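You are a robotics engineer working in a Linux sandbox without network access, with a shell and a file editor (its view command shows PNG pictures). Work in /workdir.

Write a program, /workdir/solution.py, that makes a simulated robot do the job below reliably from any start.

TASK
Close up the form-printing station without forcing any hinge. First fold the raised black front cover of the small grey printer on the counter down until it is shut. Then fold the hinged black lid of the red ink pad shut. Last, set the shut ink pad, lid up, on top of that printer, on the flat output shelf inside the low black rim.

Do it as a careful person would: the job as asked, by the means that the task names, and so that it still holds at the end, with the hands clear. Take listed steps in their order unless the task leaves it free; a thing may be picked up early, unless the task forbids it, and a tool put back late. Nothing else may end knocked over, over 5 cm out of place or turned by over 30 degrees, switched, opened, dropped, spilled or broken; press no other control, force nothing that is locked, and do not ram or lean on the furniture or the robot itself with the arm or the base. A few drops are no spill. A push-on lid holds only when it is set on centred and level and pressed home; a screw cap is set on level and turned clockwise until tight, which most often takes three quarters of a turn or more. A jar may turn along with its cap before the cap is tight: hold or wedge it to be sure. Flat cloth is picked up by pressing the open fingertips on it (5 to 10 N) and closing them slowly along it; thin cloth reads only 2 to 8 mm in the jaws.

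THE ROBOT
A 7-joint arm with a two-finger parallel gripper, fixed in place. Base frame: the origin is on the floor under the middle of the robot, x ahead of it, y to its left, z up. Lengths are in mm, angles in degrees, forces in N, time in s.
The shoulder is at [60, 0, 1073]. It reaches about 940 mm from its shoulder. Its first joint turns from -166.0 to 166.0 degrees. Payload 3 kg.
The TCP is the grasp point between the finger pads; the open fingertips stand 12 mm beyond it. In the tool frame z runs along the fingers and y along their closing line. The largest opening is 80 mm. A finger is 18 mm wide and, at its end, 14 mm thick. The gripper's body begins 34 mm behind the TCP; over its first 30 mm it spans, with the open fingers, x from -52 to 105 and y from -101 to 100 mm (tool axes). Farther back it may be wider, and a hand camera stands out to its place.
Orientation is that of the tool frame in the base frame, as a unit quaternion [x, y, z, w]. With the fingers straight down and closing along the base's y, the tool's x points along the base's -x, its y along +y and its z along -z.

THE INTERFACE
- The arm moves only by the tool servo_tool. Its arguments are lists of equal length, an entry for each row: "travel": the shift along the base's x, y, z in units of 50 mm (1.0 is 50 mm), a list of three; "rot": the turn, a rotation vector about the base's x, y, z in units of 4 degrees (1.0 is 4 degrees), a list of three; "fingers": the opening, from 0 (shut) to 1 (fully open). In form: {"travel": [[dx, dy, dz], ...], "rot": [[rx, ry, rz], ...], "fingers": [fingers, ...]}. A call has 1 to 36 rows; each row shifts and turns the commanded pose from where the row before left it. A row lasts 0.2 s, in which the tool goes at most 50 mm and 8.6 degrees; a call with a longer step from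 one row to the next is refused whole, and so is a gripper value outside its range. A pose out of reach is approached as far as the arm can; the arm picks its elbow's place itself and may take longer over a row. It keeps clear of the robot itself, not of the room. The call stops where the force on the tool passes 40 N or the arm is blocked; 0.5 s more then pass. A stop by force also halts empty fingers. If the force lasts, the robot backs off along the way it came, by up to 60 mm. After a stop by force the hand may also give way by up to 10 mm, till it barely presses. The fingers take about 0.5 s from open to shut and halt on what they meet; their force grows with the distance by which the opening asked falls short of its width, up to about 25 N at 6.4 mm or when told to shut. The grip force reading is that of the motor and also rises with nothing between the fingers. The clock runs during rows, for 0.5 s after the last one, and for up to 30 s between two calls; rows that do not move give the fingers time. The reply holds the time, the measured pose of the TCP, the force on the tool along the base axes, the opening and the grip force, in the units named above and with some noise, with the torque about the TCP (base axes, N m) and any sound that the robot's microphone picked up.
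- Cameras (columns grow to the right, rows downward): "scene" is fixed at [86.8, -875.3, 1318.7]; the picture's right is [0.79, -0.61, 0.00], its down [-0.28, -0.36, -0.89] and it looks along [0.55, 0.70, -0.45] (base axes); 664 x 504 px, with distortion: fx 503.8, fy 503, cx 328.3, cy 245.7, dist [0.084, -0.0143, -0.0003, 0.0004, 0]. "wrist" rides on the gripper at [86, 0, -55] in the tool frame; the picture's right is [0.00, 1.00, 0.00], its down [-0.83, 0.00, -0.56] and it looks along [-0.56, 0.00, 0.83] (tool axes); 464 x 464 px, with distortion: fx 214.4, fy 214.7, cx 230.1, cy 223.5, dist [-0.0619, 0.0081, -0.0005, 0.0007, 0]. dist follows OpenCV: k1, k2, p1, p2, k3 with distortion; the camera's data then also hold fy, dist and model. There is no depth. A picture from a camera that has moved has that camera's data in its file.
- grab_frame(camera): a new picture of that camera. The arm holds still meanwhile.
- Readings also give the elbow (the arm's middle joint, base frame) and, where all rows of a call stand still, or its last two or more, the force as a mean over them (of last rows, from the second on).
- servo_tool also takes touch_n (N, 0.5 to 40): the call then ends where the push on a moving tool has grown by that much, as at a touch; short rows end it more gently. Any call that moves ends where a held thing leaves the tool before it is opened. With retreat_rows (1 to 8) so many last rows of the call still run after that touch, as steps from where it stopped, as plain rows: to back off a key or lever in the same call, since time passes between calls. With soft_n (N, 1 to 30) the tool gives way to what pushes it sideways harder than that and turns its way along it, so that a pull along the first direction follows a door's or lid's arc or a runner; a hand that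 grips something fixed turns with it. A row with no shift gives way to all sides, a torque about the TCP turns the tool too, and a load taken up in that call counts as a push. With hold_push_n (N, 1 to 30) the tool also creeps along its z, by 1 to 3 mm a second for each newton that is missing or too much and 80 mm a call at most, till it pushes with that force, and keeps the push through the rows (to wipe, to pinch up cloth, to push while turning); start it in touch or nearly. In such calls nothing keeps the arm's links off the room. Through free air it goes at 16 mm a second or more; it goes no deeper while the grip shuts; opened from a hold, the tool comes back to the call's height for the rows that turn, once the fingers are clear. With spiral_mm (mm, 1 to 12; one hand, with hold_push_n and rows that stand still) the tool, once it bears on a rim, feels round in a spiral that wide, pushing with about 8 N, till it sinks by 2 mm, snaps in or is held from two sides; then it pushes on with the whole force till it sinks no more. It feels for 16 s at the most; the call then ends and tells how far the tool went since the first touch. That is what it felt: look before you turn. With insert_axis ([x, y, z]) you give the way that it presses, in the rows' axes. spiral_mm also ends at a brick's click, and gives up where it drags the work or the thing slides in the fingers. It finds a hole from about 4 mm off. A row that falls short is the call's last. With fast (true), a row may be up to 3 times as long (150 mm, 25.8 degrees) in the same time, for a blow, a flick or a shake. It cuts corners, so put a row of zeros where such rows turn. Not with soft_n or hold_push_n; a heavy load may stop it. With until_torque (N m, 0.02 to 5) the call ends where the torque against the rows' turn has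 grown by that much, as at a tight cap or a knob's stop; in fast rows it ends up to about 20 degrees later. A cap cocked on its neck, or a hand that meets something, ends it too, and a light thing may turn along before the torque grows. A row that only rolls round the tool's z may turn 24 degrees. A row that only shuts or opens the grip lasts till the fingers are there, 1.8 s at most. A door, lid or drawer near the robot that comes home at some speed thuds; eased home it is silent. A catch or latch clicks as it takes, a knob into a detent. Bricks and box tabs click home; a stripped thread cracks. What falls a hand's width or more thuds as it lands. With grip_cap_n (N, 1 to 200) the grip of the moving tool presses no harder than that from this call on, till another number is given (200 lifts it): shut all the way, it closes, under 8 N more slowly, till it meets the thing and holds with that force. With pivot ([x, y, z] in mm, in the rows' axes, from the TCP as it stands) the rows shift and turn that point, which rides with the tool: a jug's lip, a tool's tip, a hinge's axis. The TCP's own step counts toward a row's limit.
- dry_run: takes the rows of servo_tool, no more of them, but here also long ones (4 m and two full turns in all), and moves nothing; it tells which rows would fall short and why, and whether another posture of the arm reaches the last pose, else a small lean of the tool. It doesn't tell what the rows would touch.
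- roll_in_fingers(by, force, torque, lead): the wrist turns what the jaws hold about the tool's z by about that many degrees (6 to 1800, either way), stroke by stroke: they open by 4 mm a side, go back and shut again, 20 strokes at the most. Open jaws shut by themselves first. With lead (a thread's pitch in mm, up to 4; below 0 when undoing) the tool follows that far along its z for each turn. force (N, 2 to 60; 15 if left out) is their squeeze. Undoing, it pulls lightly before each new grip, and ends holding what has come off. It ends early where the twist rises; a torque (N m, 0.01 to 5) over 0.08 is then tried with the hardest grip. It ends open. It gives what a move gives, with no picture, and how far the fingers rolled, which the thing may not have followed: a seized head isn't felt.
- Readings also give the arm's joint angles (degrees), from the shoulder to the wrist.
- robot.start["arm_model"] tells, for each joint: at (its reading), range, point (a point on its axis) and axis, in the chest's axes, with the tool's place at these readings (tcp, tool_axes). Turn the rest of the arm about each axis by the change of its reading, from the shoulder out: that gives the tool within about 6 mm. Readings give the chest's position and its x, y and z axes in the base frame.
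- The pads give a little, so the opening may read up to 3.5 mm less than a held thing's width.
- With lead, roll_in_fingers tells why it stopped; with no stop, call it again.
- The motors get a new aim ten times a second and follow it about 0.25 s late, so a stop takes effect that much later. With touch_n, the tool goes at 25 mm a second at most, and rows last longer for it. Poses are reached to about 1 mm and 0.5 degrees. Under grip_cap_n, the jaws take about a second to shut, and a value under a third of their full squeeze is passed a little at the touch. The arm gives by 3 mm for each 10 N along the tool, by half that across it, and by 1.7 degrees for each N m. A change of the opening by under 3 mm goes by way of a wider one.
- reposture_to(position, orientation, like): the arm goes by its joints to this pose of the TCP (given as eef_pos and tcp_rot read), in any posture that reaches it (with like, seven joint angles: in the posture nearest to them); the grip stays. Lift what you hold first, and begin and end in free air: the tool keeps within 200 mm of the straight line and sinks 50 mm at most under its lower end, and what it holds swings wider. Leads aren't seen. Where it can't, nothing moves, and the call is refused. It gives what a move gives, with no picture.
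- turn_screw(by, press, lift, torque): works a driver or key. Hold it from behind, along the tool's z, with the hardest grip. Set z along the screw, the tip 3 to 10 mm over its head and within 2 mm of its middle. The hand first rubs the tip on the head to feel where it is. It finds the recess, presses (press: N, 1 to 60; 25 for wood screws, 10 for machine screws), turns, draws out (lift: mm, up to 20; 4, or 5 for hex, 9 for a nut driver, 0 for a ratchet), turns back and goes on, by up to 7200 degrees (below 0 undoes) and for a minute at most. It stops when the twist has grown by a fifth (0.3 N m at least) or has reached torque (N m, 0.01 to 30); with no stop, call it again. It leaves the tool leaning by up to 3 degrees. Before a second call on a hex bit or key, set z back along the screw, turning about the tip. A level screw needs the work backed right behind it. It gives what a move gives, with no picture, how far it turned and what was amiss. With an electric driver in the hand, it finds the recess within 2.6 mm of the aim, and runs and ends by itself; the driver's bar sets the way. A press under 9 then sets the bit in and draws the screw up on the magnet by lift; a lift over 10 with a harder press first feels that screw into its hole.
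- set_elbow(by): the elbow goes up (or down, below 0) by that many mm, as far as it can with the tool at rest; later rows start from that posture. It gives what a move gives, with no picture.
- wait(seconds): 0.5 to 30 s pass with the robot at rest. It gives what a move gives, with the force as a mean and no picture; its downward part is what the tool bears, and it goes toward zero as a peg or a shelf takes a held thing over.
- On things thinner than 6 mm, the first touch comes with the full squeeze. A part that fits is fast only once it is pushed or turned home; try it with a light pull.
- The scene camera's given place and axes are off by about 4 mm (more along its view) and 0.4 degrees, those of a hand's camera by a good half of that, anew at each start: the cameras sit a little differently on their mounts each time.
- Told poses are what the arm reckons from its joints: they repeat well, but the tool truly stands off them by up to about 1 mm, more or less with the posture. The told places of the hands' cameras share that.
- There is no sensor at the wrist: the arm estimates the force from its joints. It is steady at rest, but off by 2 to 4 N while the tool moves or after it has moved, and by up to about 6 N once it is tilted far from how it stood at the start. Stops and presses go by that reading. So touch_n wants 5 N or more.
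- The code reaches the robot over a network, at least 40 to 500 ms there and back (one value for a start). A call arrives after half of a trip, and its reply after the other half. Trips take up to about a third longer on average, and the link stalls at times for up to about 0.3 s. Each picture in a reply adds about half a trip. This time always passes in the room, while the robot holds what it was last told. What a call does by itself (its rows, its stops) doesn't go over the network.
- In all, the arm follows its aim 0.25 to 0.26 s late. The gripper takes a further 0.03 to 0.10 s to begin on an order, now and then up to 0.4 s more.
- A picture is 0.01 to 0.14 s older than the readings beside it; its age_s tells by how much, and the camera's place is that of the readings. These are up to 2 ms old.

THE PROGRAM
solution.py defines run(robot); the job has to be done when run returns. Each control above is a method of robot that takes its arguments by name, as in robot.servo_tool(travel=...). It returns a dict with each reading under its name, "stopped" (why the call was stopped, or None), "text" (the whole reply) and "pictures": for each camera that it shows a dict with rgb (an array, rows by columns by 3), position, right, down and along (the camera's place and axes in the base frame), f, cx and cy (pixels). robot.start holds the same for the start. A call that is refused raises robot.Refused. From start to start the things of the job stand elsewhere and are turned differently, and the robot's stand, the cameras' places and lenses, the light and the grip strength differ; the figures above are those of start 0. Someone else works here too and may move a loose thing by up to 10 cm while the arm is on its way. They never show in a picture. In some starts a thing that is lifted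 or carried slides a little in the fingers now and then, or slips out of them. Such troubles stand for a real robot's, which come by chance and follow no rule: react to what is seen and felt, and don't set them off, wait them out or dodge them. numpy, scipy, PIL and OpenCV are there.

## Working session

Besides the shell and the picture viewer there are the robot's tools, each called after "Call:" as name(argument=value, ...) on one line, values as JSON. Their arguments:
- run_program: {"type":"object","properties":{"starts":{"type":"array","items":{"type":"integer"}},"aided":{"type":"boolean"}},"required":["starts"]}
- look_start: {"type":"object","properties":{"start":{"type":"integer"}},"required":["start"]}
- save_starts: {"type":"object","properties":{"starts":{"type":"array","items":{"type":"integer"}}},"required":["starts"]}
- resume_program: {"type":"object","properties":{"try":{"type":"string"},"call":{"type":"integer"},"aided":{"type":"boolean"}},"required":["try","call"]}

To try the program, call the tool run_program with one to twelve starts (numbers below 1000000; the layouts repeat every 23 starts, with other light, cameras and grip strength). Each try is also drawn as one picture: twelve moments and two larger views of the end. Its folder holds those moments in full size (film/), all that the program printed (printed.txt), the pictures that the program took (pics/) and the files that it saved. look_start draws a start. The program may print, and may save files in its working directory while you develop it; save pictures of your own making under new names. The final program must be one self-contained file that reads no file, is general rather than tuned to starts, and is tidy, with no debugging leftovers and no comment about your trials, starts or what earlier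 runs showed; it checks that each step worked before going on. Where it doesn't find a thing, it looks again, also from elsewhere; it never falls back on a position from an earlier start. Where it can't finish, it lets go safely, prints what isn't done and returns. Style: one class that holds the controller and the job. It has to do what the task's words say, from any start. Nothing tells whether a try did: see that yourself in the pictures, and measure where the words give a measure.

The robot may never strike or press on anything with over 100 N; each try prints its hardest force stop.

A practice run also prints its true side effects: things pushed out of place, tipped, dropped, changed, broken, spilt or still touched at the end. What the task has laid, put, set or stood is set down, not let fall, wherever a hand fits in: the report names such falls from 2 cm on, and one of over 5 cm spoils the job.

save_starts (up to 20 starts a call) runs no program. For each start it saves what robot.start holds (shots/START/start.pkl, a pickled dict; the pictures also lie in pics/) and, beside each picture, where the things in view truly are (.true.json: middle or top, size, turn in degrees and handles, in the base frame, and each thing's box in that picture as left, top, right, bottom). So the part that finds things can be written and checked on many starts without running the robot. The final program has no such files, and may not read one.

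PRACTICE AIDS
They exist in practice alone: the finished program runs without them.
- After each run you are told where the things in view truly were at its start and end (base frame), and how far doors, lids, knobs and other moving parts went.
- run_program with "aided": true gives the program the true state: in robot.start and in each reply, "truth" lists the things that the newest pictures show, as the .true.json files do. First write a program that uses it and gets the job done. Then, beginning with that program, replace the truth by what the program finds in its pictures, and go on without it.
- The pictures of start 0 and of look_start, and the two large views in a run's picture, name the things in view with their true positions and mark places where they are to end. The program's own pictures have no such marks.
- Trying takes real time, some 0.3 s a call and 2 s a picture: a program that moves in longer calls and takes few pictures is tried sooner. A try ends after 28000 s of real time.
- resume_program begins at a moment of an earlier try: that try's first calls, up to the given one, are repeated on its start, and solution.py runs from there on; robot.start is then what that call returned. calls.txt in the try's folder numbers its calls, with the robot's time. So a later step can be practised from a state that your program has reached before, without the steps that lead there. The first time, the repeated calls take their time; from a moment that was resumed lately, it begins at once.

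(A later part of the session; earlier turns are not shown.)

Call:
run_program(starts=[320,311,304,321,300,301,302,303,305,306,307,308])

```text
start 320: the program ran to its end; ended at 145 s after 40 calls; force stops 0; side effects: none; picture: runs/031_start320/film.png
truly, at the start (base frame, mm): printer cover middle [802.0, 270.0, 937.0], turned to 80.0 degrees (shut 0.0, open 135.0); ink pad lid middle [620.0, 120.0, 802.0], turned to 105.1 degrees (shut 0.0, open 178.0); ink pad middle [672.0, 120.0, 766.0], turned 90.0 degrees; printer output shelf top [800.0, 460.0, 931.0], turned -90.0 degrees
truly, at the end (base frame, mm): printer cover middle [802.0, 298.0, 871.0], turned to -0.0 degrees (shut 0.0, open 135.0); ink pad lid middle [751.0, 451.0, 945.0], turned to -0.0 degrees (shut 0.0, open 178.0); ink pad middle [751.0, 451.0, 937.0], turned 180.0 degrees; printer output shelf top [800.0, 460.0, 931.0], turned -90.0 degrees; form printer middle [813.0, 361.0, 857.0], turned -90.0 degrees; paper guide middle [724.0, 242.0, 813.0], slid to 0.0 (shut 0.0, open 34.0); printer power switch middle [636.0, 235.0, 789.0], turned to -12.0 degrees (shut -12.0, open 12.0); print key middle [980.0, 480.0, 932.0], slid to -0.0 (shut 0.0, open 2.0); form printer plug middle [1044.0, 565.0, 1060.0], turned -90.0 degrees; copier lid middle [635.0, 880.0, 1005.0], turned to -0.0 degrees (shut 0.0, open 80.0); form printer cord middle [1019.0, 561.0, 859.0]
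truly, parts that move: printer cover turns from 0 (shut) to 135 (open) degrees: 80 at the start, -0 to 80 on the way, -0 at the end; ink pad lid turns from 0 (shut) to 178 (open) degrees: 105.1 at the start, -0 to 105.1 on the way, -0 at the end; paper guide slides from 0 (shut) to 34 (open) mm: 0 at the start, 0 to 0 on the way, 0 at the end; printer power switch turns from -12 (shut) to 12 (open) degrees: -12 at the start, -12 to -12 on the way, -12 at the end; print key slides from 0 (shut) to 2 (open) mm: -0 at the start, -0 to -0 on the way, -0 at the end; copier lid turns from 0 (shut) to 80 (open) degrees: -0 at the start, -0 to -0 on the way, -0 at the end
Done: the cover and the ink pad are shut, and the pad lies on the output shelf.

start 311: the program ran to its end; ended at 145 s after 42 calls; force stops 0; side effects: none; picture: runs/031_start311/film.png
truly, at the start (base frame, mm): printer cover middle [752.0, 270.0, 937.0], turned to 80.0 degrees (shut 0.0, open 135.0); ink pad lid middle [708.0, 104.0, 802.0], turned to 105.1 degrees (shut 0.0, open 178.0); ink pad middle [656.0, 103.0, 766.0], turned -89.0 degrees; printer output shelf top [750.0, 460.0, 931.0], turned -90.0 degrees; copy key middle [310.0, 720.0, 986.0], slid to -0.0 (shut 0.0, open 2.0)
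truly, at the end (base frame, mm): printer cover middle [752.0, 298.0, 871.0], turned to -0.0 degrees (shut 0.0, open 135.0); ink pad lid middle [750.0, 452.0, 945.0], turned to -0.0 degrees (shut 0.0, open 178.0); ink pad middle [750.0, 452.0, 937.0], turned 0.0 degrees; printer output shelf top [750.0, 460.0, 931.0], turned -90.0 degrees; form printer middle [763.0, 361.0, 857.0], turned -90.0 degrees; paper guide middle [674.0, 243.0, 813.0], slid to 0.0 (shut 0.0, open 34.0); printer power switch middle [586.0, 235.0, 789.0], turned to -12.0 degrees (shut -12.0, open 12.0); print key middle [930.0, 480.0, 932.0], slid to -0.0 (shut 0.0, open 2.0); copy key middle [310.0, 720.0, 986.0], slid to -0.0 (shut 0.0, open 2.0); form printer plug middle [994.0, 565.0, 1060.0], turned -90.0 degrees
truly, parts that move: printer cover turns from 0 (shut) to 135 (open) degrees: 80 at the start, -0 to 80 on the way, -0 at the end; ink pad lid turns from 0 (shut) to 178 (open) degrees: 105.1 at the start, -0 to 105.1 on the way, -0 at the end; copy key slides from 0 (shut) to 2 (open) mm: -0 at the start, -0 to -0 on the way, -0 at the end; paper guide slides from 0 (shut) to 34 (open) mm: 0 at the start, 0 to 0 on the way, 0 at the end; printer power switch turns from -12 (shut) to 12 (open) degrees: -12 at the start, -12 to -12 on the way, -12 at the end; print key slides from 0 (shut) to 2 (open) mm: -0 at the start, -0 to -0 on the way, -0 at the end
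Done: the cover and the ink pad are shut, and the pad lies on the output shelf.

start 304: the program ran to its end; ended at 127 s after 41 calls; force stops 0; side effects: none; picture: runs/031_start304/film.png
truly, at the start (base frame, mm): printer cover middle [793.0, -270.0, 937.0], turned to 80.0 degrees (shut 0.0, open 135.0); ink pad lid middle [548.0, -263.0, 802.0], turned to 105.1 degrees (shut 0.0, open 178.0); ink pad middle [581.0, -303.0, 766.0], turned 39.0 degrees; printer output shelf top [926.0, -134.0, 931.0], turned -135.0 degrees; wrapped sweet middle [372.0, -470.0, 788.0], turned -177.0 degrees; wrapped sweet middle [354.0, -468.0, 779.0], turned 143.0 degrees; salted egg crisp middle [283.0, -571.0, 788.0], turned 165.0 degrees; wrapped sweet middle [377.0, -507.0, 792.0], turned -147.0 degrees; salted egg crisp middle [308.0, -579.0, 791.0], turned 179.0 degrees; salted egg crisp middle [272.0, -578.0, 783.0], turned -160.0 degrees; salted egg crisp middle [283.0, -560.0, 777.0], turned 170.0 degrees; wrapped sweet middle [374.0, -487.0, 783.0], turned 171.0 degrees; salted egg crisp middle [313.0, -564.0, 785.0], turned 175.0 degrees; salted egg crisp middle [263.0, -562.0, 774.0], turned -167.0 degrees; salted egg crisp middle [315.0, -590.0, 794.0], turned -149.0 degrees; salted egg crisp middle [276.0, -601.0, 792.0], turned -155.0 degrees
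truly, at the end (base frame, mm): printer cover middle [813.0, -250.0, 871.0], turned to -0.0 degrees (shut 0.0, open 135.0); ink pad lid middle [920.0, -140.0, 945.0], turned to -0.0 degrees (shut 0.0, open 178.0); ink pad middle [920.0, -140.0, 937.0], turned 135.0 degrees; printer output shelf top [926.0, -134.0, 931.0], turned -135.0 degrees; form printer middle [865.0, -214.0, 857.0], turned -135.0 degrees; paper guide middle [719.0, -235.0, 813.0], slid to 0.0 (shut 0.0, open 34.0); printer power switch middle [651.0, -177.0, 789.0], turned to -12.0 degrees (shut -12.0, open 12.0); print key middle [1068.0, -247.0, 932.0], slid to -0.0 (shut 0.0, open 2.0); copy key middle [799.0, 361.0, 986.0], slid to -0.0 (shut 0.0, open 2.0); form printer plug middle [1173.0, -233.0, 1060.0], turned -135.0 degrees
truly, parts that move: printer cover turns from 0 (shut) to 135 (open) degrees: 80 at the start, -0 to 80 on the way, -0 at the end; ink pad lid turns from 0 (shut) to 178 (open) degrees: 105.1 at the start, -0 to 105.1 on the way, -0 at the end; paper guide slides from 0 (shut) to 34 (open) mm: 0 at the start, 0 to 0 on the way, 0 at the end; printer power switch turns from -12 (shut) to 12 (open) degrees: -12 at the start, -12 to -12 on the way, -12 at the end; print key slides from 0 (shut) to 2 (open) mm: -0 at the start, -0 to -0 on the way, -0 at the end; copy key slides from 0 (shut) to 2 (open) mm: -0 at the start, -0 to -0 on the way, -0 at the end
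Done: the cover and the ink pad are shut, and the pad lies on the output shelf.

start 321: the program ran to its end; ended at 141 s after 44 calls; force stops 0; side effects: none; picture: runs/031_start321/film.png
truly, at the start (base frame, mm): printer cover middle [752.0, 170.0, 937.0], turned to 80.0 degrees (shut 0.0, open 135.0); ink pad lid middle [578.0, 27.0, 802.0], turned to 105.1 degrees (shut 0.0, open 178.0); ink pad middle [627.0, 10.0, 766.0], turned 70.0 degrees; printer output shelf top [750.0, 360.0, 931.0], turned -90.0 degrees
truly, at the end (base frame, mm): printer cover middle [752.0, 198.0, 871.0], turned to -0.0 degrees (shut 0.0, open 135.0); ink pad lid middle [749.0, 350.0, 945.0], turned to -0.0 degrees (shut 0.0, open 178.0); ink pad middle [749.0, 350.0, 937.0], turned 0.0 degrees; printer output shelf top [750.0, 360.0, 931.0], turned -90.0 degrees; form printer middle [763.0, 261.0, 857.0], turned -90.0 degrees; print key middle [930.0, 380.0, 932.0], slid to -0.0 (shut 0.0, open 2.0); form printer plug middle [994.0, 465.0, 1060.0], turned -90.0 degrees; paper guide middle [674.0, 143.0, 813.0], slid to 0.0 (shut 0.0, open 34.0); printer power switch middle [586.0, 135.0, 789.0], turned to -12.0 degrees (shut -12.0, open 12.0); form printer cord middle [969.0, 462.0, 859.0]; wad of forms middle [869.0, -63.0, 1014.0], turned -90.0 degrees; top sheet of the pile middle [877.0, -64.0, 1030.0], its own corners [[765.0, 71.0, 1005.0], [757.0, -190.0, 1056.0], [988.0, -198.0, 1058.0], [997.0, 66.0, 1027.0]], 100% lying open; wad of forms middle [886.0, -63.0, 999.0], turned -90.0 degrees
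truly, parts that move: printer cover turns from 0 (shut) to 135 (open) degrees: 80 at the start, -0 to 80 on the way, -0 at the end; ink pad lid turns from 0 (shut) to 178 (open) degrees: 105.1 at the start, -0 to 105.1 on the way, -0 at the end; paper guide slides from 0 (shut) to 34 (open) mm: 0 at the start, 0 to 0 on the way, 0 at the end; printer power switch turns from -12 (shut) to 12 (open) degrees: -12 at the start, -12 to -12 on the way, -12 at the end; print key slides from 0 (shut) to 2 (open) mm: -0 at the start, -0 to -0 on the way, -0 at the end
Done: the cover and the ink pad are shut, and the pad lies on the output shelf.

start 300: the program ran to its end; ended at 133 s after 41 calls; force stops 0; side effects: none; picture: runs/031_start300/film.png
truly, at the start (base frame, mm): printer cover middle [802.0, 320.0, 937.0], turned to 80.0 degrees (shut 0.0, open 135.0); ink pad lid middle [742.0, 157.0, 802.0], turned to 105.1 degrees (shut 0.0, open 178.0); ink pad middle [691.0, 148.0, 766.0], turned -80.0 degrees; printer output shelf top [800.0, 510.0, 931.0], turned -90.0 degrees; fish skin crisp middle [619.0, -22.0, 784.0], turned -144.0 degrees; fish skin crisp middle [655.0, -9.0, 793.0], turned 162.0 degrees; fish skin crisp middle [675.0, 30.0, 798.0], turned -153.0 degrees; fish skin crisp middle [627.0, -14.0, 781.0], turned -137.0 degrees
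truly, at the end (base frame, mm): printer cover middle [802.0, 348.0, 871.0], turned to -0.0 degrees (shut 0.0, open 135.0); ink pad lid middle [752.0, 502.0, 945.0], turned to -0.0 degrees (shut 0.0, open 178.0); ink pad middle [752.0, 502.0, 937.0], turned 0.0 degrees; printer output shelf top [800.0, 510.0, 931.0], turned -90.0 degrees; form printer middle [813.0, 411.0, 857.0], turned -90.0 degrees; paper guide middle [724.0, 293.0, 813.0], slid to 0.0 (shut 0.0, open 34.0); printer power switch middle [636.0, 285.0, 789.0], turned to -12.0 degrees (shut -12.0, open 12.0); print key middle [980.0, 530.0, 932.0], slid to -0.0 (shut 0.0, open 2.0); form printer plug middle [1044.0, 615.0, 1060.0], turned -90.0 degrees; copier lid middle [634.0, 930.0, 1005.0], turned to -0.0 degrees (shut 0.0, open 80.0); form printer cord middle [1019.0, 612.0, 859.0]
truly, parts that move: printer cover turns from 0 (shut) to 135 (open) degrees: 80 at the start, -0 to 80 on the way, -0 at the end; ink pad lid turns from 0 (shut) to 178 (open) degrees: 105.1 at the start, -0 to 105.1 on the way, -0 at the end; paper guide slides from 0 (shut) to 34 (open) mm: 0 at the start, 0 to 0 on the way, 0 at the end; printer power switch turns from -12 (shut) to 12 (open) degrees: -12 at the start, -12 to -12 on the way, -12 at the end; print key slides from 0 (shut) to 2 (open) mm: -0 at the start, -0 to -0 on the way, -0 at the end; copier lid turns from 0 (shut) to 80 (open) degrees: -0 at the start, -0 to -0 on the way, -0 at the end
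Done: the cover and the ink pad are shut, and the pad lies on the output shelf.

start 301: the program ran to its end; ended at 195 s after 61 calls; force stops 0; side effects: none; picture: runs/031_start301/film.png
truly, at the start (base frame, mm): printer cover middle [320.0, -802.0, 937.0], turned to 80.0 degrees (shut 0.0, open 135.0); ink pad lid middle [125.0, -733.0, 802.0], turned to 105.1 degrees (shut 0.0, open 178.0); ink pad middle [173.0, -713.0, 766.0], turned 113.0 degrees; printer output shelf top [510.0, -800.0, 931.0], turned -180.0 degrees; printer power switch middle [285.0, -636.0, 789.0], turned to -12.0 degrees (shut -12.0, open 12.0)
truly, at the end (base frame, mm): printer cover middle [348.0, -802.0, 871.0], turned to -0.0 degrees (shut 0.0, open 135.0); ink pad lid middle [502.0, -751.0, 945.0], turned to -0.0 degrees (shut 0.0, open 178.0); ink pad middle [502.0, -751.0, 937.0], turned 89.0 degrees; printer output shelf top [510.0, -800.0, 931.0], turned 180.0 degrees; form printer middle [411.0, -813.0, 857.0], turned 180.0 degrees; paper guide middle [293.0, -724.0, 813.0], slid to 0.0 (shut 0.0, open 34.0); printer power switch middle [285.0, -636.0, 789.0], turned to -12.0 degrees (shut -12.0, open 12.0); print key middle [530.0, -980.0, 932.0], slid to -0.0 (shut 0.0, open 2.0); copy key middle [770.0, -360.0, 986.0], slid to -0.0 (shut 0.0, open 2.0); form printer plug middle [615.0, -1044.0, 1060.0], turned 180.0 degrees; copier lid middle [930.0, -634.0, 1005.0], turned to -0.0 degrees (shut 0.0, open 80.0); form printer cord middle [612.0, -1019.0, 859.0]
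truly, parts that move: printer cover turns from 0 (shut) to 135 (open) degrees: 80 at the start, -0 to 80 on the way, -0 at the end; ink pad lid turns from 0 (shut) to 178 (open) degrees: 105.1 at the start, -0 to 105.1 on the way, -0 at the end; printer power switch turns from -12 (shut) to 12 (open) degrees: -12 at the start, -12 to -12 on the way, -12 at the end; paper guide slides from 0 (shut) to 34 (open) mm: 0 at the start, 0 to 0 on the way, 0 at the end; print key slides from 0 (shut) to 2 (open) mm: -0 at the start, -0 to -0 on the way, -0 at the end; copier lid turns from 0 (shut) to 80 (open) degrees: -0 at the start, -0 to -0 on the way, -0 at the end; copy key slides from 0 (shut) to 2 (open) mm: -0 at the start, -0 to -0 on the way, -0 at the end
Done: the cover and the ink pad are shut, and the pad lies on the output shelf.

start 302: the program ran to its end; ended at 148 s after 51 calls; force stops 0; side effects: none; picture: runs/031_start302/film.png
truly, at the start (base frame, mm): printer cover middle [340.0, 722.0, 937.0], turned to 80.0 degrees (shut 0.0, open 135.0); ink pad lid middle [357.0, 505.0, 802.0], turned to 105.1 degrees (shut 0.0, open 178.0); ink pad middle [400.0, 533.0, 766.0], turned 123.0 degrees; printer output shelf top [205.0, 856.0, 931.0], turned -45.0 degrees
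truly, at the end (base frame, mm): printer cover middle [320.0, 743.0, 871.0], turned to -0.0 degrees (shut 0.0, open 135.0); ink pad lid middle [177.0, 816.0, 945.0], turned to -0.0 degrees (shut 0.0, open 178.0); ink pad middle [177.0, 816.0, 937.0], turned 45.0 degrees; printer output shelf top [205.0, 856.0, 931.0], turned -45.0 degrees; form printer middle [284.0, 795.0, 857.0], turned -45.0 degrees; paper guide middle [305.0, 648.0, 813.0], slid to 0.0 (shut 0.0, open 34.0); printer power switch middle [248.0, 581.0, 789.0], turned to -12.0 degrees (shut -12.0, open 12.0); print key middle [318.0, 997.0, 932.0], slid to -0.0 (shut 0.0, open 2.0); form printer plug middle [303.0, 1103.0, 1060.0], turned -45.0 degrees; wad of forms middle [588.0, 641.0, 1014.0], turned -45.0 degrees
truly, parts that move: printer cover turns from 0 (shut) to 135 (open) degrees: 80 at the start, -0 to 80 on the way, -0 at the end; ink pad lid turns from 0 (shut) to 178 (open) degrees: 105.1 at the start, -0 to 105.1 on the way, -0 at the end; paper guide slides from 0 (shut) to 34 (open) mm: 0 at the start, 0 to 0 on the way, 0 at the end; printer power switch turns from -12 (shut) to 12 (open) degrees: -12 at the start, -12 to -12 on the way, -12 at the end; print key slides from 0 (shut) to 2 (open) mm: -0 at the start, -0 to -0 on the way, -0 at the end; copier lid turns from 0 (shut) to 80 (open) degrees: -0 at the start, -0 to -0 on the way, -0 at the end
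Done: the cover and the ink pad are shut, and the pad lies on the output shelf.

start 303: the program ran to its end; ended at 184 s after 59 calls; force stops 0; side effects: none; picture: runs/031_start303/film.png
truly, at the start (base frame, mm): printer cover middle [482.0, 652.0, 937.0], turned to 80.0 degrees (shut 0.0, open 135.0); ink pad lid middle [560.0, 453.0, 802.0], turned to 105.1 degrees (shut 0.0, open 178.0); ink pad middle [512.0, 471.0, 766.0], turned -111.0 degrees; printer output shelf top [346.0, 785.0, 931.0], turned -45.0 degrees; printer power switch middle [389.0, 510.0, 789.0], turned to -12.0 degrees (shut -12.0, open 12.0); paper guide middle [446.0, 578.0, 813.0], slid to 0.0 (shut 0.0, open 34.0)
truly, at the end (base frame, mm): printer cover middle [462.0, 672.0, 871.0], turned to -0.0 degrees (shut 0.0, open 135.0); ink pad lid middle [317.0, 745.0, 945.0], turned to -0.0 degrees (shut 0.0, open 178.0); ink pad middle [317.0, 745.0, 937.0], turned 45.0 degrees; printer output shelf top [346.0, 785.0, 931.0], turned -45.0 degrees; form printer middle [425.0, 724.0, 857.0], turned -45.0 degrees; paper guide middle [446.0, 578.0, 813.0], slid to 0.0 (shut 0.0, open 34.0); printer power switch middle [389.0, 510.0, 789.0], turned to -12.0 degrees (shut -12.0, open 12.0); print key middle [459.0, 926.0, 932.0], slid to -0.0 (shut 0.0, open 2.0); copy key middle [-149.0, 658.0, 986.0], slid to -0.0 (shut 0.0, open 2.0); form printer plug middle [444.0, 1032.0, 1060.0], turned -45.0 degrees; copier lid middle [-68.0, 965.0, 1005.0], turned to -0.0 degrees (shut 0.0, open 80.0); form printer cord middle [429.0, 1011.0, 859.0]
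truly, parts that move: printer cover turns from 0 (shut) to 135 (open) degrees: 80 at the start, -0 to 80 on the way, -0 at the end; ink pad lid turns from 0 (shut) to 178 (open) degrees: 105.1 at the start, -0 to 105.1 on the way, -0 at the end; printer power switch turns from -12 (shut) to 12 (open) degrees: -12 at the start, -12 to -12 on the way, -12 at the end; paper guide slides from 0 (shut) to 34 (open) mm: 0 at the start, 0 to 0 on the way, 0 at the end; print key slides from 0 (shut) to 2 (open) mm: -0 at the start, -0 to -0 on the way, -0 at the end; copier lid turns from 0 (shut) to 80 (open) degrees: -0 at the start, -0 to -0 on the way, -0 at the end; copy key slides from 0 (shut) to 2 (open) mm: -0 at the start, -0 to -0 on the way, -0 at the end
Done: the cover and the ink pad are shut, and the pad lies on the output shelf.

start 305: the program ran to its end; ended at 184 s after 66 calls; force stops 0; side effects: none; picture: runs/031_start305/film.png
truly, at the start (base frame, mm): printer cover middle [752.0, 270.0, 937.0], turned to 80.0 degrees (shut 0.0, open 135.0); ink pad lid middle [625.0, 19.0, 802.0], turned to 105.1 degrees (shut 0.0, open 178.0); ink pad middle [628.0, 71.0, 766.0], turned 177.0 degrees; printer output shelf top [750.0, 460.0, 931.0], turned -90.0 degrees
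truly, at the end (base frame, mm): printer cover middle [752.0, 298.0, 871.0], turned to -0.0 degrees (shut 0.0, open 135.0); ink pad lid middle [747.0, 452.0, 945.0], turned to -0.0 degrees (shut 0.0, open 178.0); ink pad middle [747.0, 452.0, 937.0], turned 179.0 degrees; printer output shelf top [750.0, 460.0, 931.0], turned -90.0 degrees; form printer middle [763.0, 361.0, 857.0], turned -90.0 degrees; paper guide middle [674.0, 243.0, 813.0], slid to 0.0 (shut 0.0, open 34.0); printer power switch middle [586.0, 235.0, 789.0], turned to -12.0 degrees (shut -12.0, open 12.0); print key middle [930.0, 480.0, 932.0], slid to -0.0 (shut 0.0, open 2.0); form printer plug middle [994.0, 565.0, 1060.0], turned -90.0 degrees
truly, parts that move: printer cover turns from 0 (shut) to 135 (open) degrees: 80 at the start, -0 to 80 on the way, -0 at the end; ink pad lid turns from 0 (shut) to 178 (open) degrees: 105.1 at the start, -0 to 105.1 on the way, -0 at the end; paper guide slides from 0 (shut) to 34 (open) mm: 0 at the start, 0 to 0 on the way, 0 at the end; printer power switch turns from -12 (shut) to 12 (open) degrees: -12 at the start, -12 to -12 on the way, -12 at the end; print key slides from 0 (shut) to 2 (open) mm: -0 at the start, -0 to -0 on the way, -0 at the end; copy key slides from 0 (shut) to 2 (open) mm: -0 at the start, -0 to -0 on the way, -0 at the end
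Done: the cover and the ink pad are shut, and the pad lies on the output shelf.

start 306: the program ran to its end; ended at 168 s after 51 calls; force stops 0; side effects: none; picture: runs/031_start306/film.png
truly, at the start (base frame, mm): printer cover middle [411.0, 652.0, 937.0], turned to 80.0 degrees (shut 0.0, open 135.0); ink pad lid middle [530.0, 463.0, 802.0], turned to 105.1 degrees (shut 0.0, open 178.0); ink pad middle [479.0, 473.0, 766.0], turned -101.0 degrees; printer output shelf top [275.0, 785.0, 931.0], turned -45.0 degrees; printer power switch middle [319.0, 510.0, 789.0], turned to -12.0 degrees (shut -12.0, open 12.0)
truly, at the end (base frame, mm): printer cover middle [391.0, 672.0, 871.0], turned to -0.0 degrees (shut 0.0, open 135.0); ink pad lid middle [264.0, 761.0, 945.0], turned to -0.0 degrees (shut 0.0, open 178.0); ink pad middle [264.0, 761.0, 937.0], turned 45.0 degrees; printer output shelf top [275.0, 785.0, 931.0], turned -45.0 degrees; form printer middle [355.0, 724.0, 857.0], turned -45.0 degrees; print key middle [389.0, 926.0, 932.0], slid to -0.0 (shut 0.0, open 2.0); form printer plug middle [374.0, 1032.0, 1060.0], turned -45.0 degrees; paper guide middle [376.0, 578.0, 813.0], slid to 0.0 (shut 0.0, open 34.0); printer power switch middle [319.0, 510.0, 789.0], turned to -12.0 degrees (shut -12.0, open 12.0); form printer cord middle [358.0, 1011.0, 859.0]; wad of forms middle [659.0, 570.0, 1014.0], turned -45.0 degrees; top sheet of the pile middle [665.0, 575.0, 1030.0], its own corners [[490.0, 591.0, 1005.0], [669.0, 401.0, 1056.0], [839.0, 559.0, 1058.0], [658.0, 752.0, 1027.0]], 100% lying open; wad of forms middle [671.0, 582.0, 999.0], turned -45.0 degrees
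truly, parts that move: printer cover turns from 0 (shut) to 135 (open) degrees: 80 at the start, -0 to 80 on the way, -0 at the end; ink pad lid turns from 0 (shut) to 178 (open) degrees: 105.1 at the start, -0 to 105.1 on the way, -0 at the end; printer power switch turns from -12 (shut) to 12 (open) degrees: -12 at the start, -12 to -12 on the way, -12 at the end; print key slides from 0 (shut) to 2 (open) mm: -0 at the start, -0 to -0 on the way, -0 at the end; paper guide slides from 0 (shut) to 34 (open) mm: 0 at the start, 0 to 0 on the way, 0 at the end
Done: the cover and the ink pad are shut, and the pad lies on the output shelf.

start 307: the program ran to its end; ended at 273 s after 85 calls; force stops 0; side effects: none; picture: runs/031_start307/film.png
truly, at the start (base frame, mm): printer cover middle [270.0, -752.0, 937.0], turned to 80.0 degrees (shut 0.0, open 135.0); ink pad lid middle [144.0, -673.0, 802.0], turned to 105.1 degrees (shut 0.0, open 178.0); ink pad middle [92.0, -674.0, 766.0], turned -89.0 degrees; printer output shelf top [460.0, -750.0, 931.0], turned -180.0 degrees; fish skin crisp middle [-20.0, -625.0, 798.0], turned 117.0 degrees
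truly, at the end (base frame, mm): printer cover middle [298.0, -752.0, 871.0], turned to -0.0 degrees (shut 0.0, open 135.0); ink pad lid middle [453.0, -748.0, 945.0], turned to -0.0 degrees (shut 0.0, open 178.0); ink pad middle [453.0, -748.0, 937.0], turned -90.0 degrees; printer output shelf top [460.0, -750.0, 931.0], turned 180.0 degrees; form printer middle [361.0, -763.0, 857.0], turned 180.0 degrees; print key middle [480.0, -930.0, 932.0], slid to -0.0 (shut 0.0, open 2.0); form printer plug middle [565.0, -994.0, 1060.0], turned 180.0 degrees; paper guide middle [243.0, -674.0, 813.0], slid to 0.0 (shut 0.0, open 34.0); printer power switch middle [235.0, -586.0, 789.0], turned to -12.0 degrees (shut -12.0, open 12.0); form printer cord middle [562.0, -969.0, 859.0]; wad of forms middle [37.0, -869.0, 1014.0], turned -180.0 degrees; top sheet of the pile middle [36.0, -877.0, 1030.0], its own corners [[171.0, -765.0, 1005.0], [-90.0, -757.0, 1056.0], [-98.0, -988.0, 1058.0], [166.0, -997.0, 1027.0]], 100% lying open
truly, parts that move: printer cover turns from 0 (shut) to 135 (open) degrees: 80 at the start, -0 to 80 on the way, -0 at the end; ink pad lid turns from 0 (shut) to 178 (open) degrees: 105.1 at the start, -0 to 105.1 on the way, -0 at the end; paper guide slides from 0 (shut) to 34 (open) mm: 0 at the start, 0 to 0 on the way, 0 at the end; printer power switch turns from -12 (shut) to 12 (open) degrees: -12 at the start, -12 to -12 on the way, -12 at the end; print key slides from 0 (shut) to 2 (open) mm: -0 at the start, -0 to -0 on the way, -0 at the end; copy key slides from 0 (shut) to 2 (open) mm: -0 at the start, -0 to -0 on the way, -0 at the end
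Done: the cover and the ink pad are shut, and the pad lies on the output shelf.
The pad left the fingers on the way and looks alike either way up: check that its lid is on top.

start 308: the program ran to its end; ended at 174 s after 57 calls; force stops 0; side effects: none; picture: runs/031_start308/film.png
truly, at the start (base frame, mm): printer cover middle [341.0, 722.0, 937.0], turned to 80.0 degrees (shut 0.0, open 135.0); ink pad lid middle [342.0, 550.0, 802.0], turned to 105.1 degrees (shut 0.0, open 178.0); ink pad middle [390.0, 533.0, 766.0], turned 71.0 degrees; printer output shelf top [205.0, 856.0, 931.0], turned -45.0 degrees
truly, at the end (base frame, mm): printer cover middle [320.0, 743.0, 871.0], turned to -0.0 degrees (shut 0.0, open 135.0); ink pad lid middle [193.0, 832.0, 945.0], turned to -0.0 degrees (shut 0.0, open 178.0); ink pad middle [193.0, 832.0, 937.0], turned -135.0 degrees; printer output shelf top [205.0, 856.0, 931.0], turned -45.0 degrees; form printer middle [284.0, 795.0, 857.0], turned -45.0 degrees; paper guide middle [305.0, 648.0, 813.0], slid to 0.0 (shut 0.0, open 34.0); printer power switch middle [248.0, 581.0, 789.0], turned to -12.0 degrees (shut -12.0, open 12.0); print key middle [318.0, 997.0, 932.0], slid to -0.0 (shut 0.0, open 2.0); form printer plug middle [303.0, 1102.0, 1060.0], turned -45.0 degrees; copier lid middle [-209.0, 1036.0, 1005.0], turned to -0.0 degrees (shut 0.0, open 80.0); form printer cord middle [288.0, 1082.0, 859.0]
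truly, parts that move: printer cover turns from 0 (shut) to 135 (open) degrees: 80 at the start, -0 to 80 on the way, -0 at the end; ink pad lid turns from 0 (shut) to 178 (open) degrees: 105.1 at the start, -0 to 105.1 on the way, -0 at the end; paper guide slides from 0 (shut) to 34 (open) mm: 0 at the start, 0 to 0 on the way, 0 at the end; printer power switch turns from -12 (shut) to 12 (open) degrees: -12 at the start, -12 to -12 on the way, -12 at the end; print key slides from 0 (shut) to 2 (open) mm: -0 at the start, -0 to -0 on the way, -0 at the end; copier lid turns from 0 (shut) to 80 (open) degrees: -0 at the start, -0 to -0 on the way, -0 at the end
Done: the cover and the ink pad are shut, and the pad lies on the output shelf.
```

View /workdir/runs/031_start307/film.png

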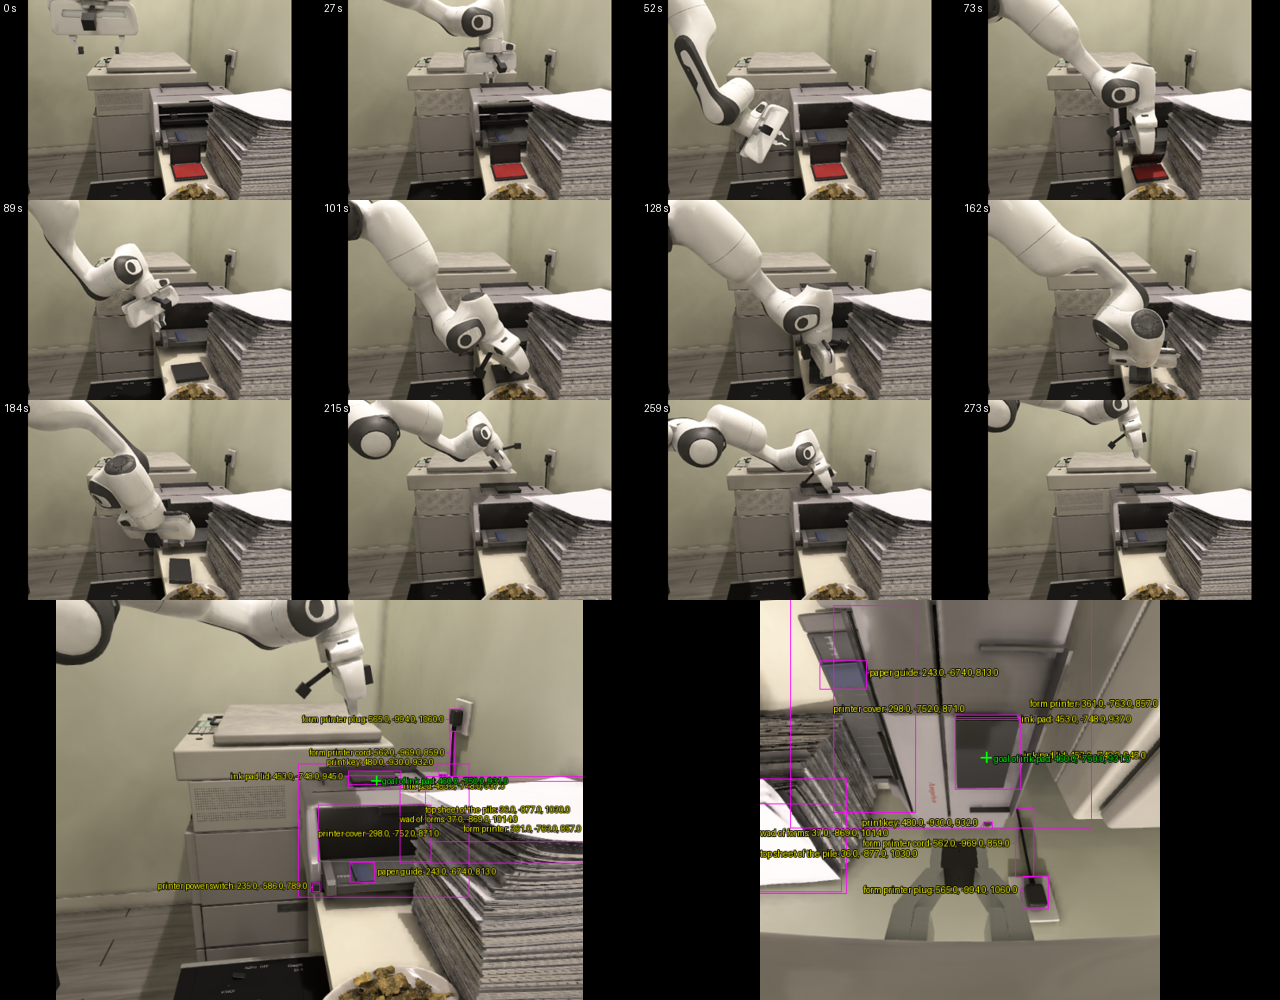

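View /workdir/runs/031_start320/film.png

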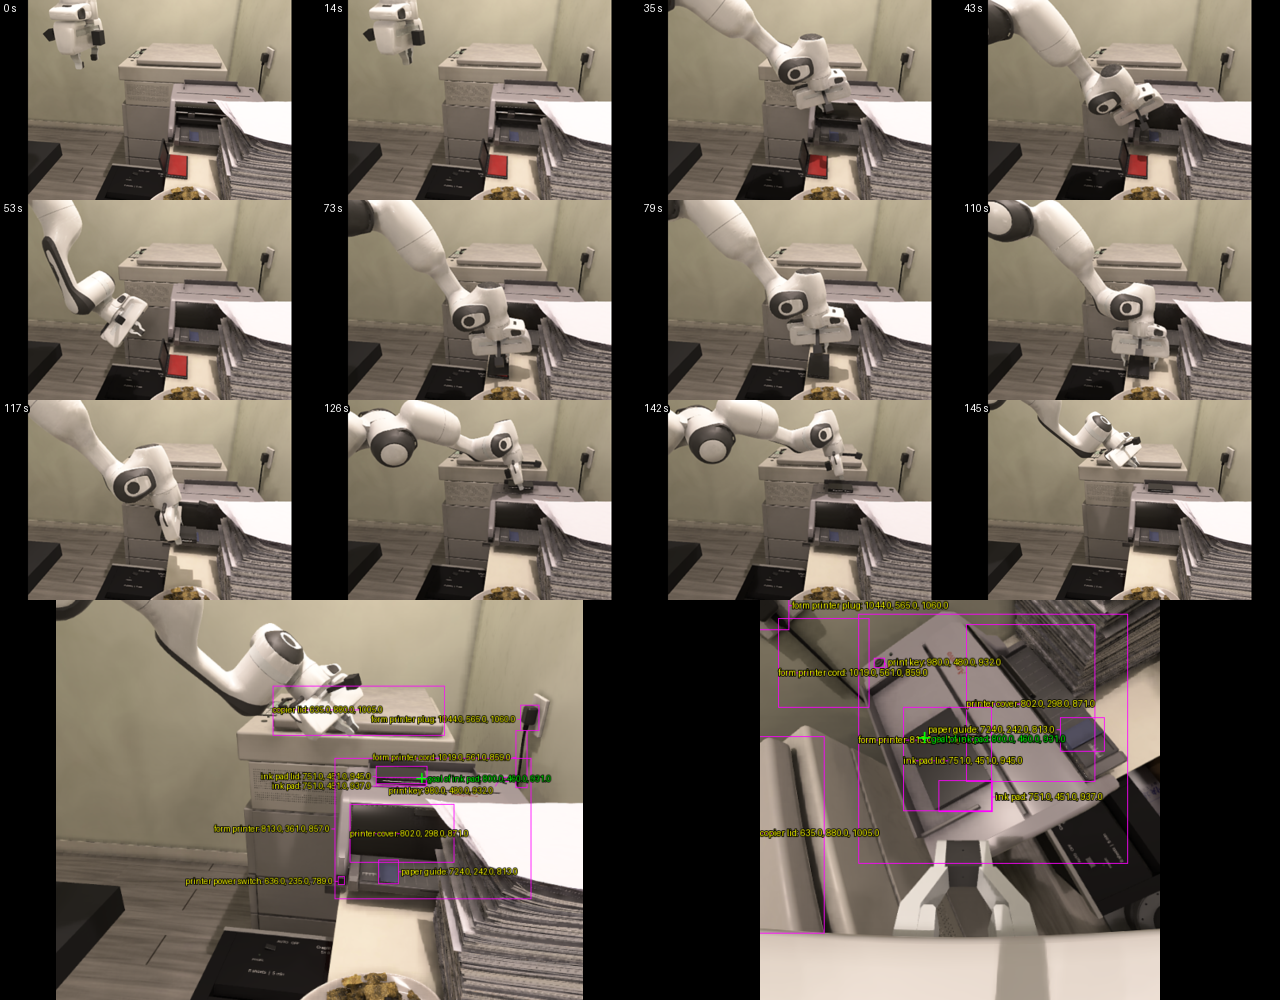

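```bash
cd /workdir && cut -c1-230 runs/031_start307/calls.txt | sed -n 25,90p
```

```text
25 95.3 s grab_frame
26 97.6 s servo_tool
27 100.6 s servo_tool
28 103.2 s servo_tool
29 104.8 s servo_tool
30 109.0 s servo_tool
31 109.4 s grab_frame
32 112.1 s servo_tool
33 115.1 s servo_tool
34 115.4 s grab_frame
35 117.7 s servo_tool
36 120.3 s servo_tool
37 127.9 s servo_tool
38 129.5 s servo_tool
39 132.2 s servo_tool
40 132.5 s grab_frame
41 134.3 s set_elbow
42 149.3 s servo_tool
43 155.9 s servo_tool
44 162.3 s servo_tool
45 162.6 s grab_frame
46 164.3 s servo_tool
47 167.1 s servo_tool
48 168.9 s servo_tool
49 171.5 s servo_tool
50 173.9 s servo_tool
51 174.2 s grab_frame
52 183.7 s servo_tool
53 186.1 s servo_tool
54 186.4 s grab_frame
55 188.1 s servo_tool
56 190.9 s servo_tool
57 192.7 s servo_tool
58 200.0 s servo_tool
59 207.2 s servo_tool
60 215.1 s servo_tool
61 217.7 s servo_tool
62 218.0 s grab_frame
63 221.9 s servo_tool
64 222.2 s grab_frame
65 225.2 s servo_tool
66 231.8 s servo_tool
67 232.1 s grab_frame
68 234.8 s servo_tool
69 235.1 s grab_frame
70 238.3 s servo_tool
71 238.7 s grab_frame
72 240.4 s servo_tool
73 243.1 s servo_tool
74 244.9 s servo_tool
75 248.1 s servo_tool
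76 252.3 s servo_tool
77 256.9 s servo_tool
78 258.7 s servo_tool
79 261.1 s servo_tool
80 263.1 s servo_tool
81 265.5 s servo_tool
82 268.8 s servo_tool
83 270.4 s servo_tool
84 272.8 s servo_tool
85 273.1 s grab_frame
```

```bash
cd /workdir && ls runs/031_start307 runs/031_start307/pics | head -80; cat runs/031_start307/printed.txt; export OMP_NUM_THREADS=1; python3 - <<'E'
import glob
from PIL import Image, ImageDraw
fs=sorted(glob.glob('runs/031_start307/pics/*wrist.png'))[-12:]
W=Image.new('RGB',(4*348,3*348))
for i,f in enumerate(fs):
    im=Image.open(f).convert('RGB').resize((348,348)); ImageDraw.Draw(im).text((4,4),f.split('/')[-1],fill=(255,255,0))
    W.paste(im,(i%4*348,i//4*348))
W.save('m307.png')
E
```

```text
runs/031_start307:
calls.txt
film
film.png
pics
printed.txt
solution.py

runs/031_start307/pics:
000_scene.json
000_scene.png
000_wrist.json
000_wrist.png
004_wrist.json
004_wrist.png
015_wrist.json
015_wrist.png
018_wrist.json
018_wrist.png
021_wrist.json
021_wrist.png
023_wrist.json
023_wrist.png
032_wrist.json
032_wrist.png
035_wrist.json
035_wrist.png
043_wrist.json
043_wrist.png
047_wrist.json
047_wrist.png
054_wrist.json
054_wrist.png
061_wrist.json
061_wrist.png
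068_wrist.json
068_wrist.png
072_wrist.json
072_wrist.png
082_wrist.json
082_wrist.png
084_wrist.json
084_wrist.png
088_wrist.json
088_wrist.png
090_wrist.json
090_wrist.png
092_wrist.json
092_wrist.png
109_wrist.json
109_wrist.png
Done: the cover and the ink pad are shut, and the pad lies on the output shelf.
The pad left the fingers on the way and looks alike either way up: check that its lid is on top.
```

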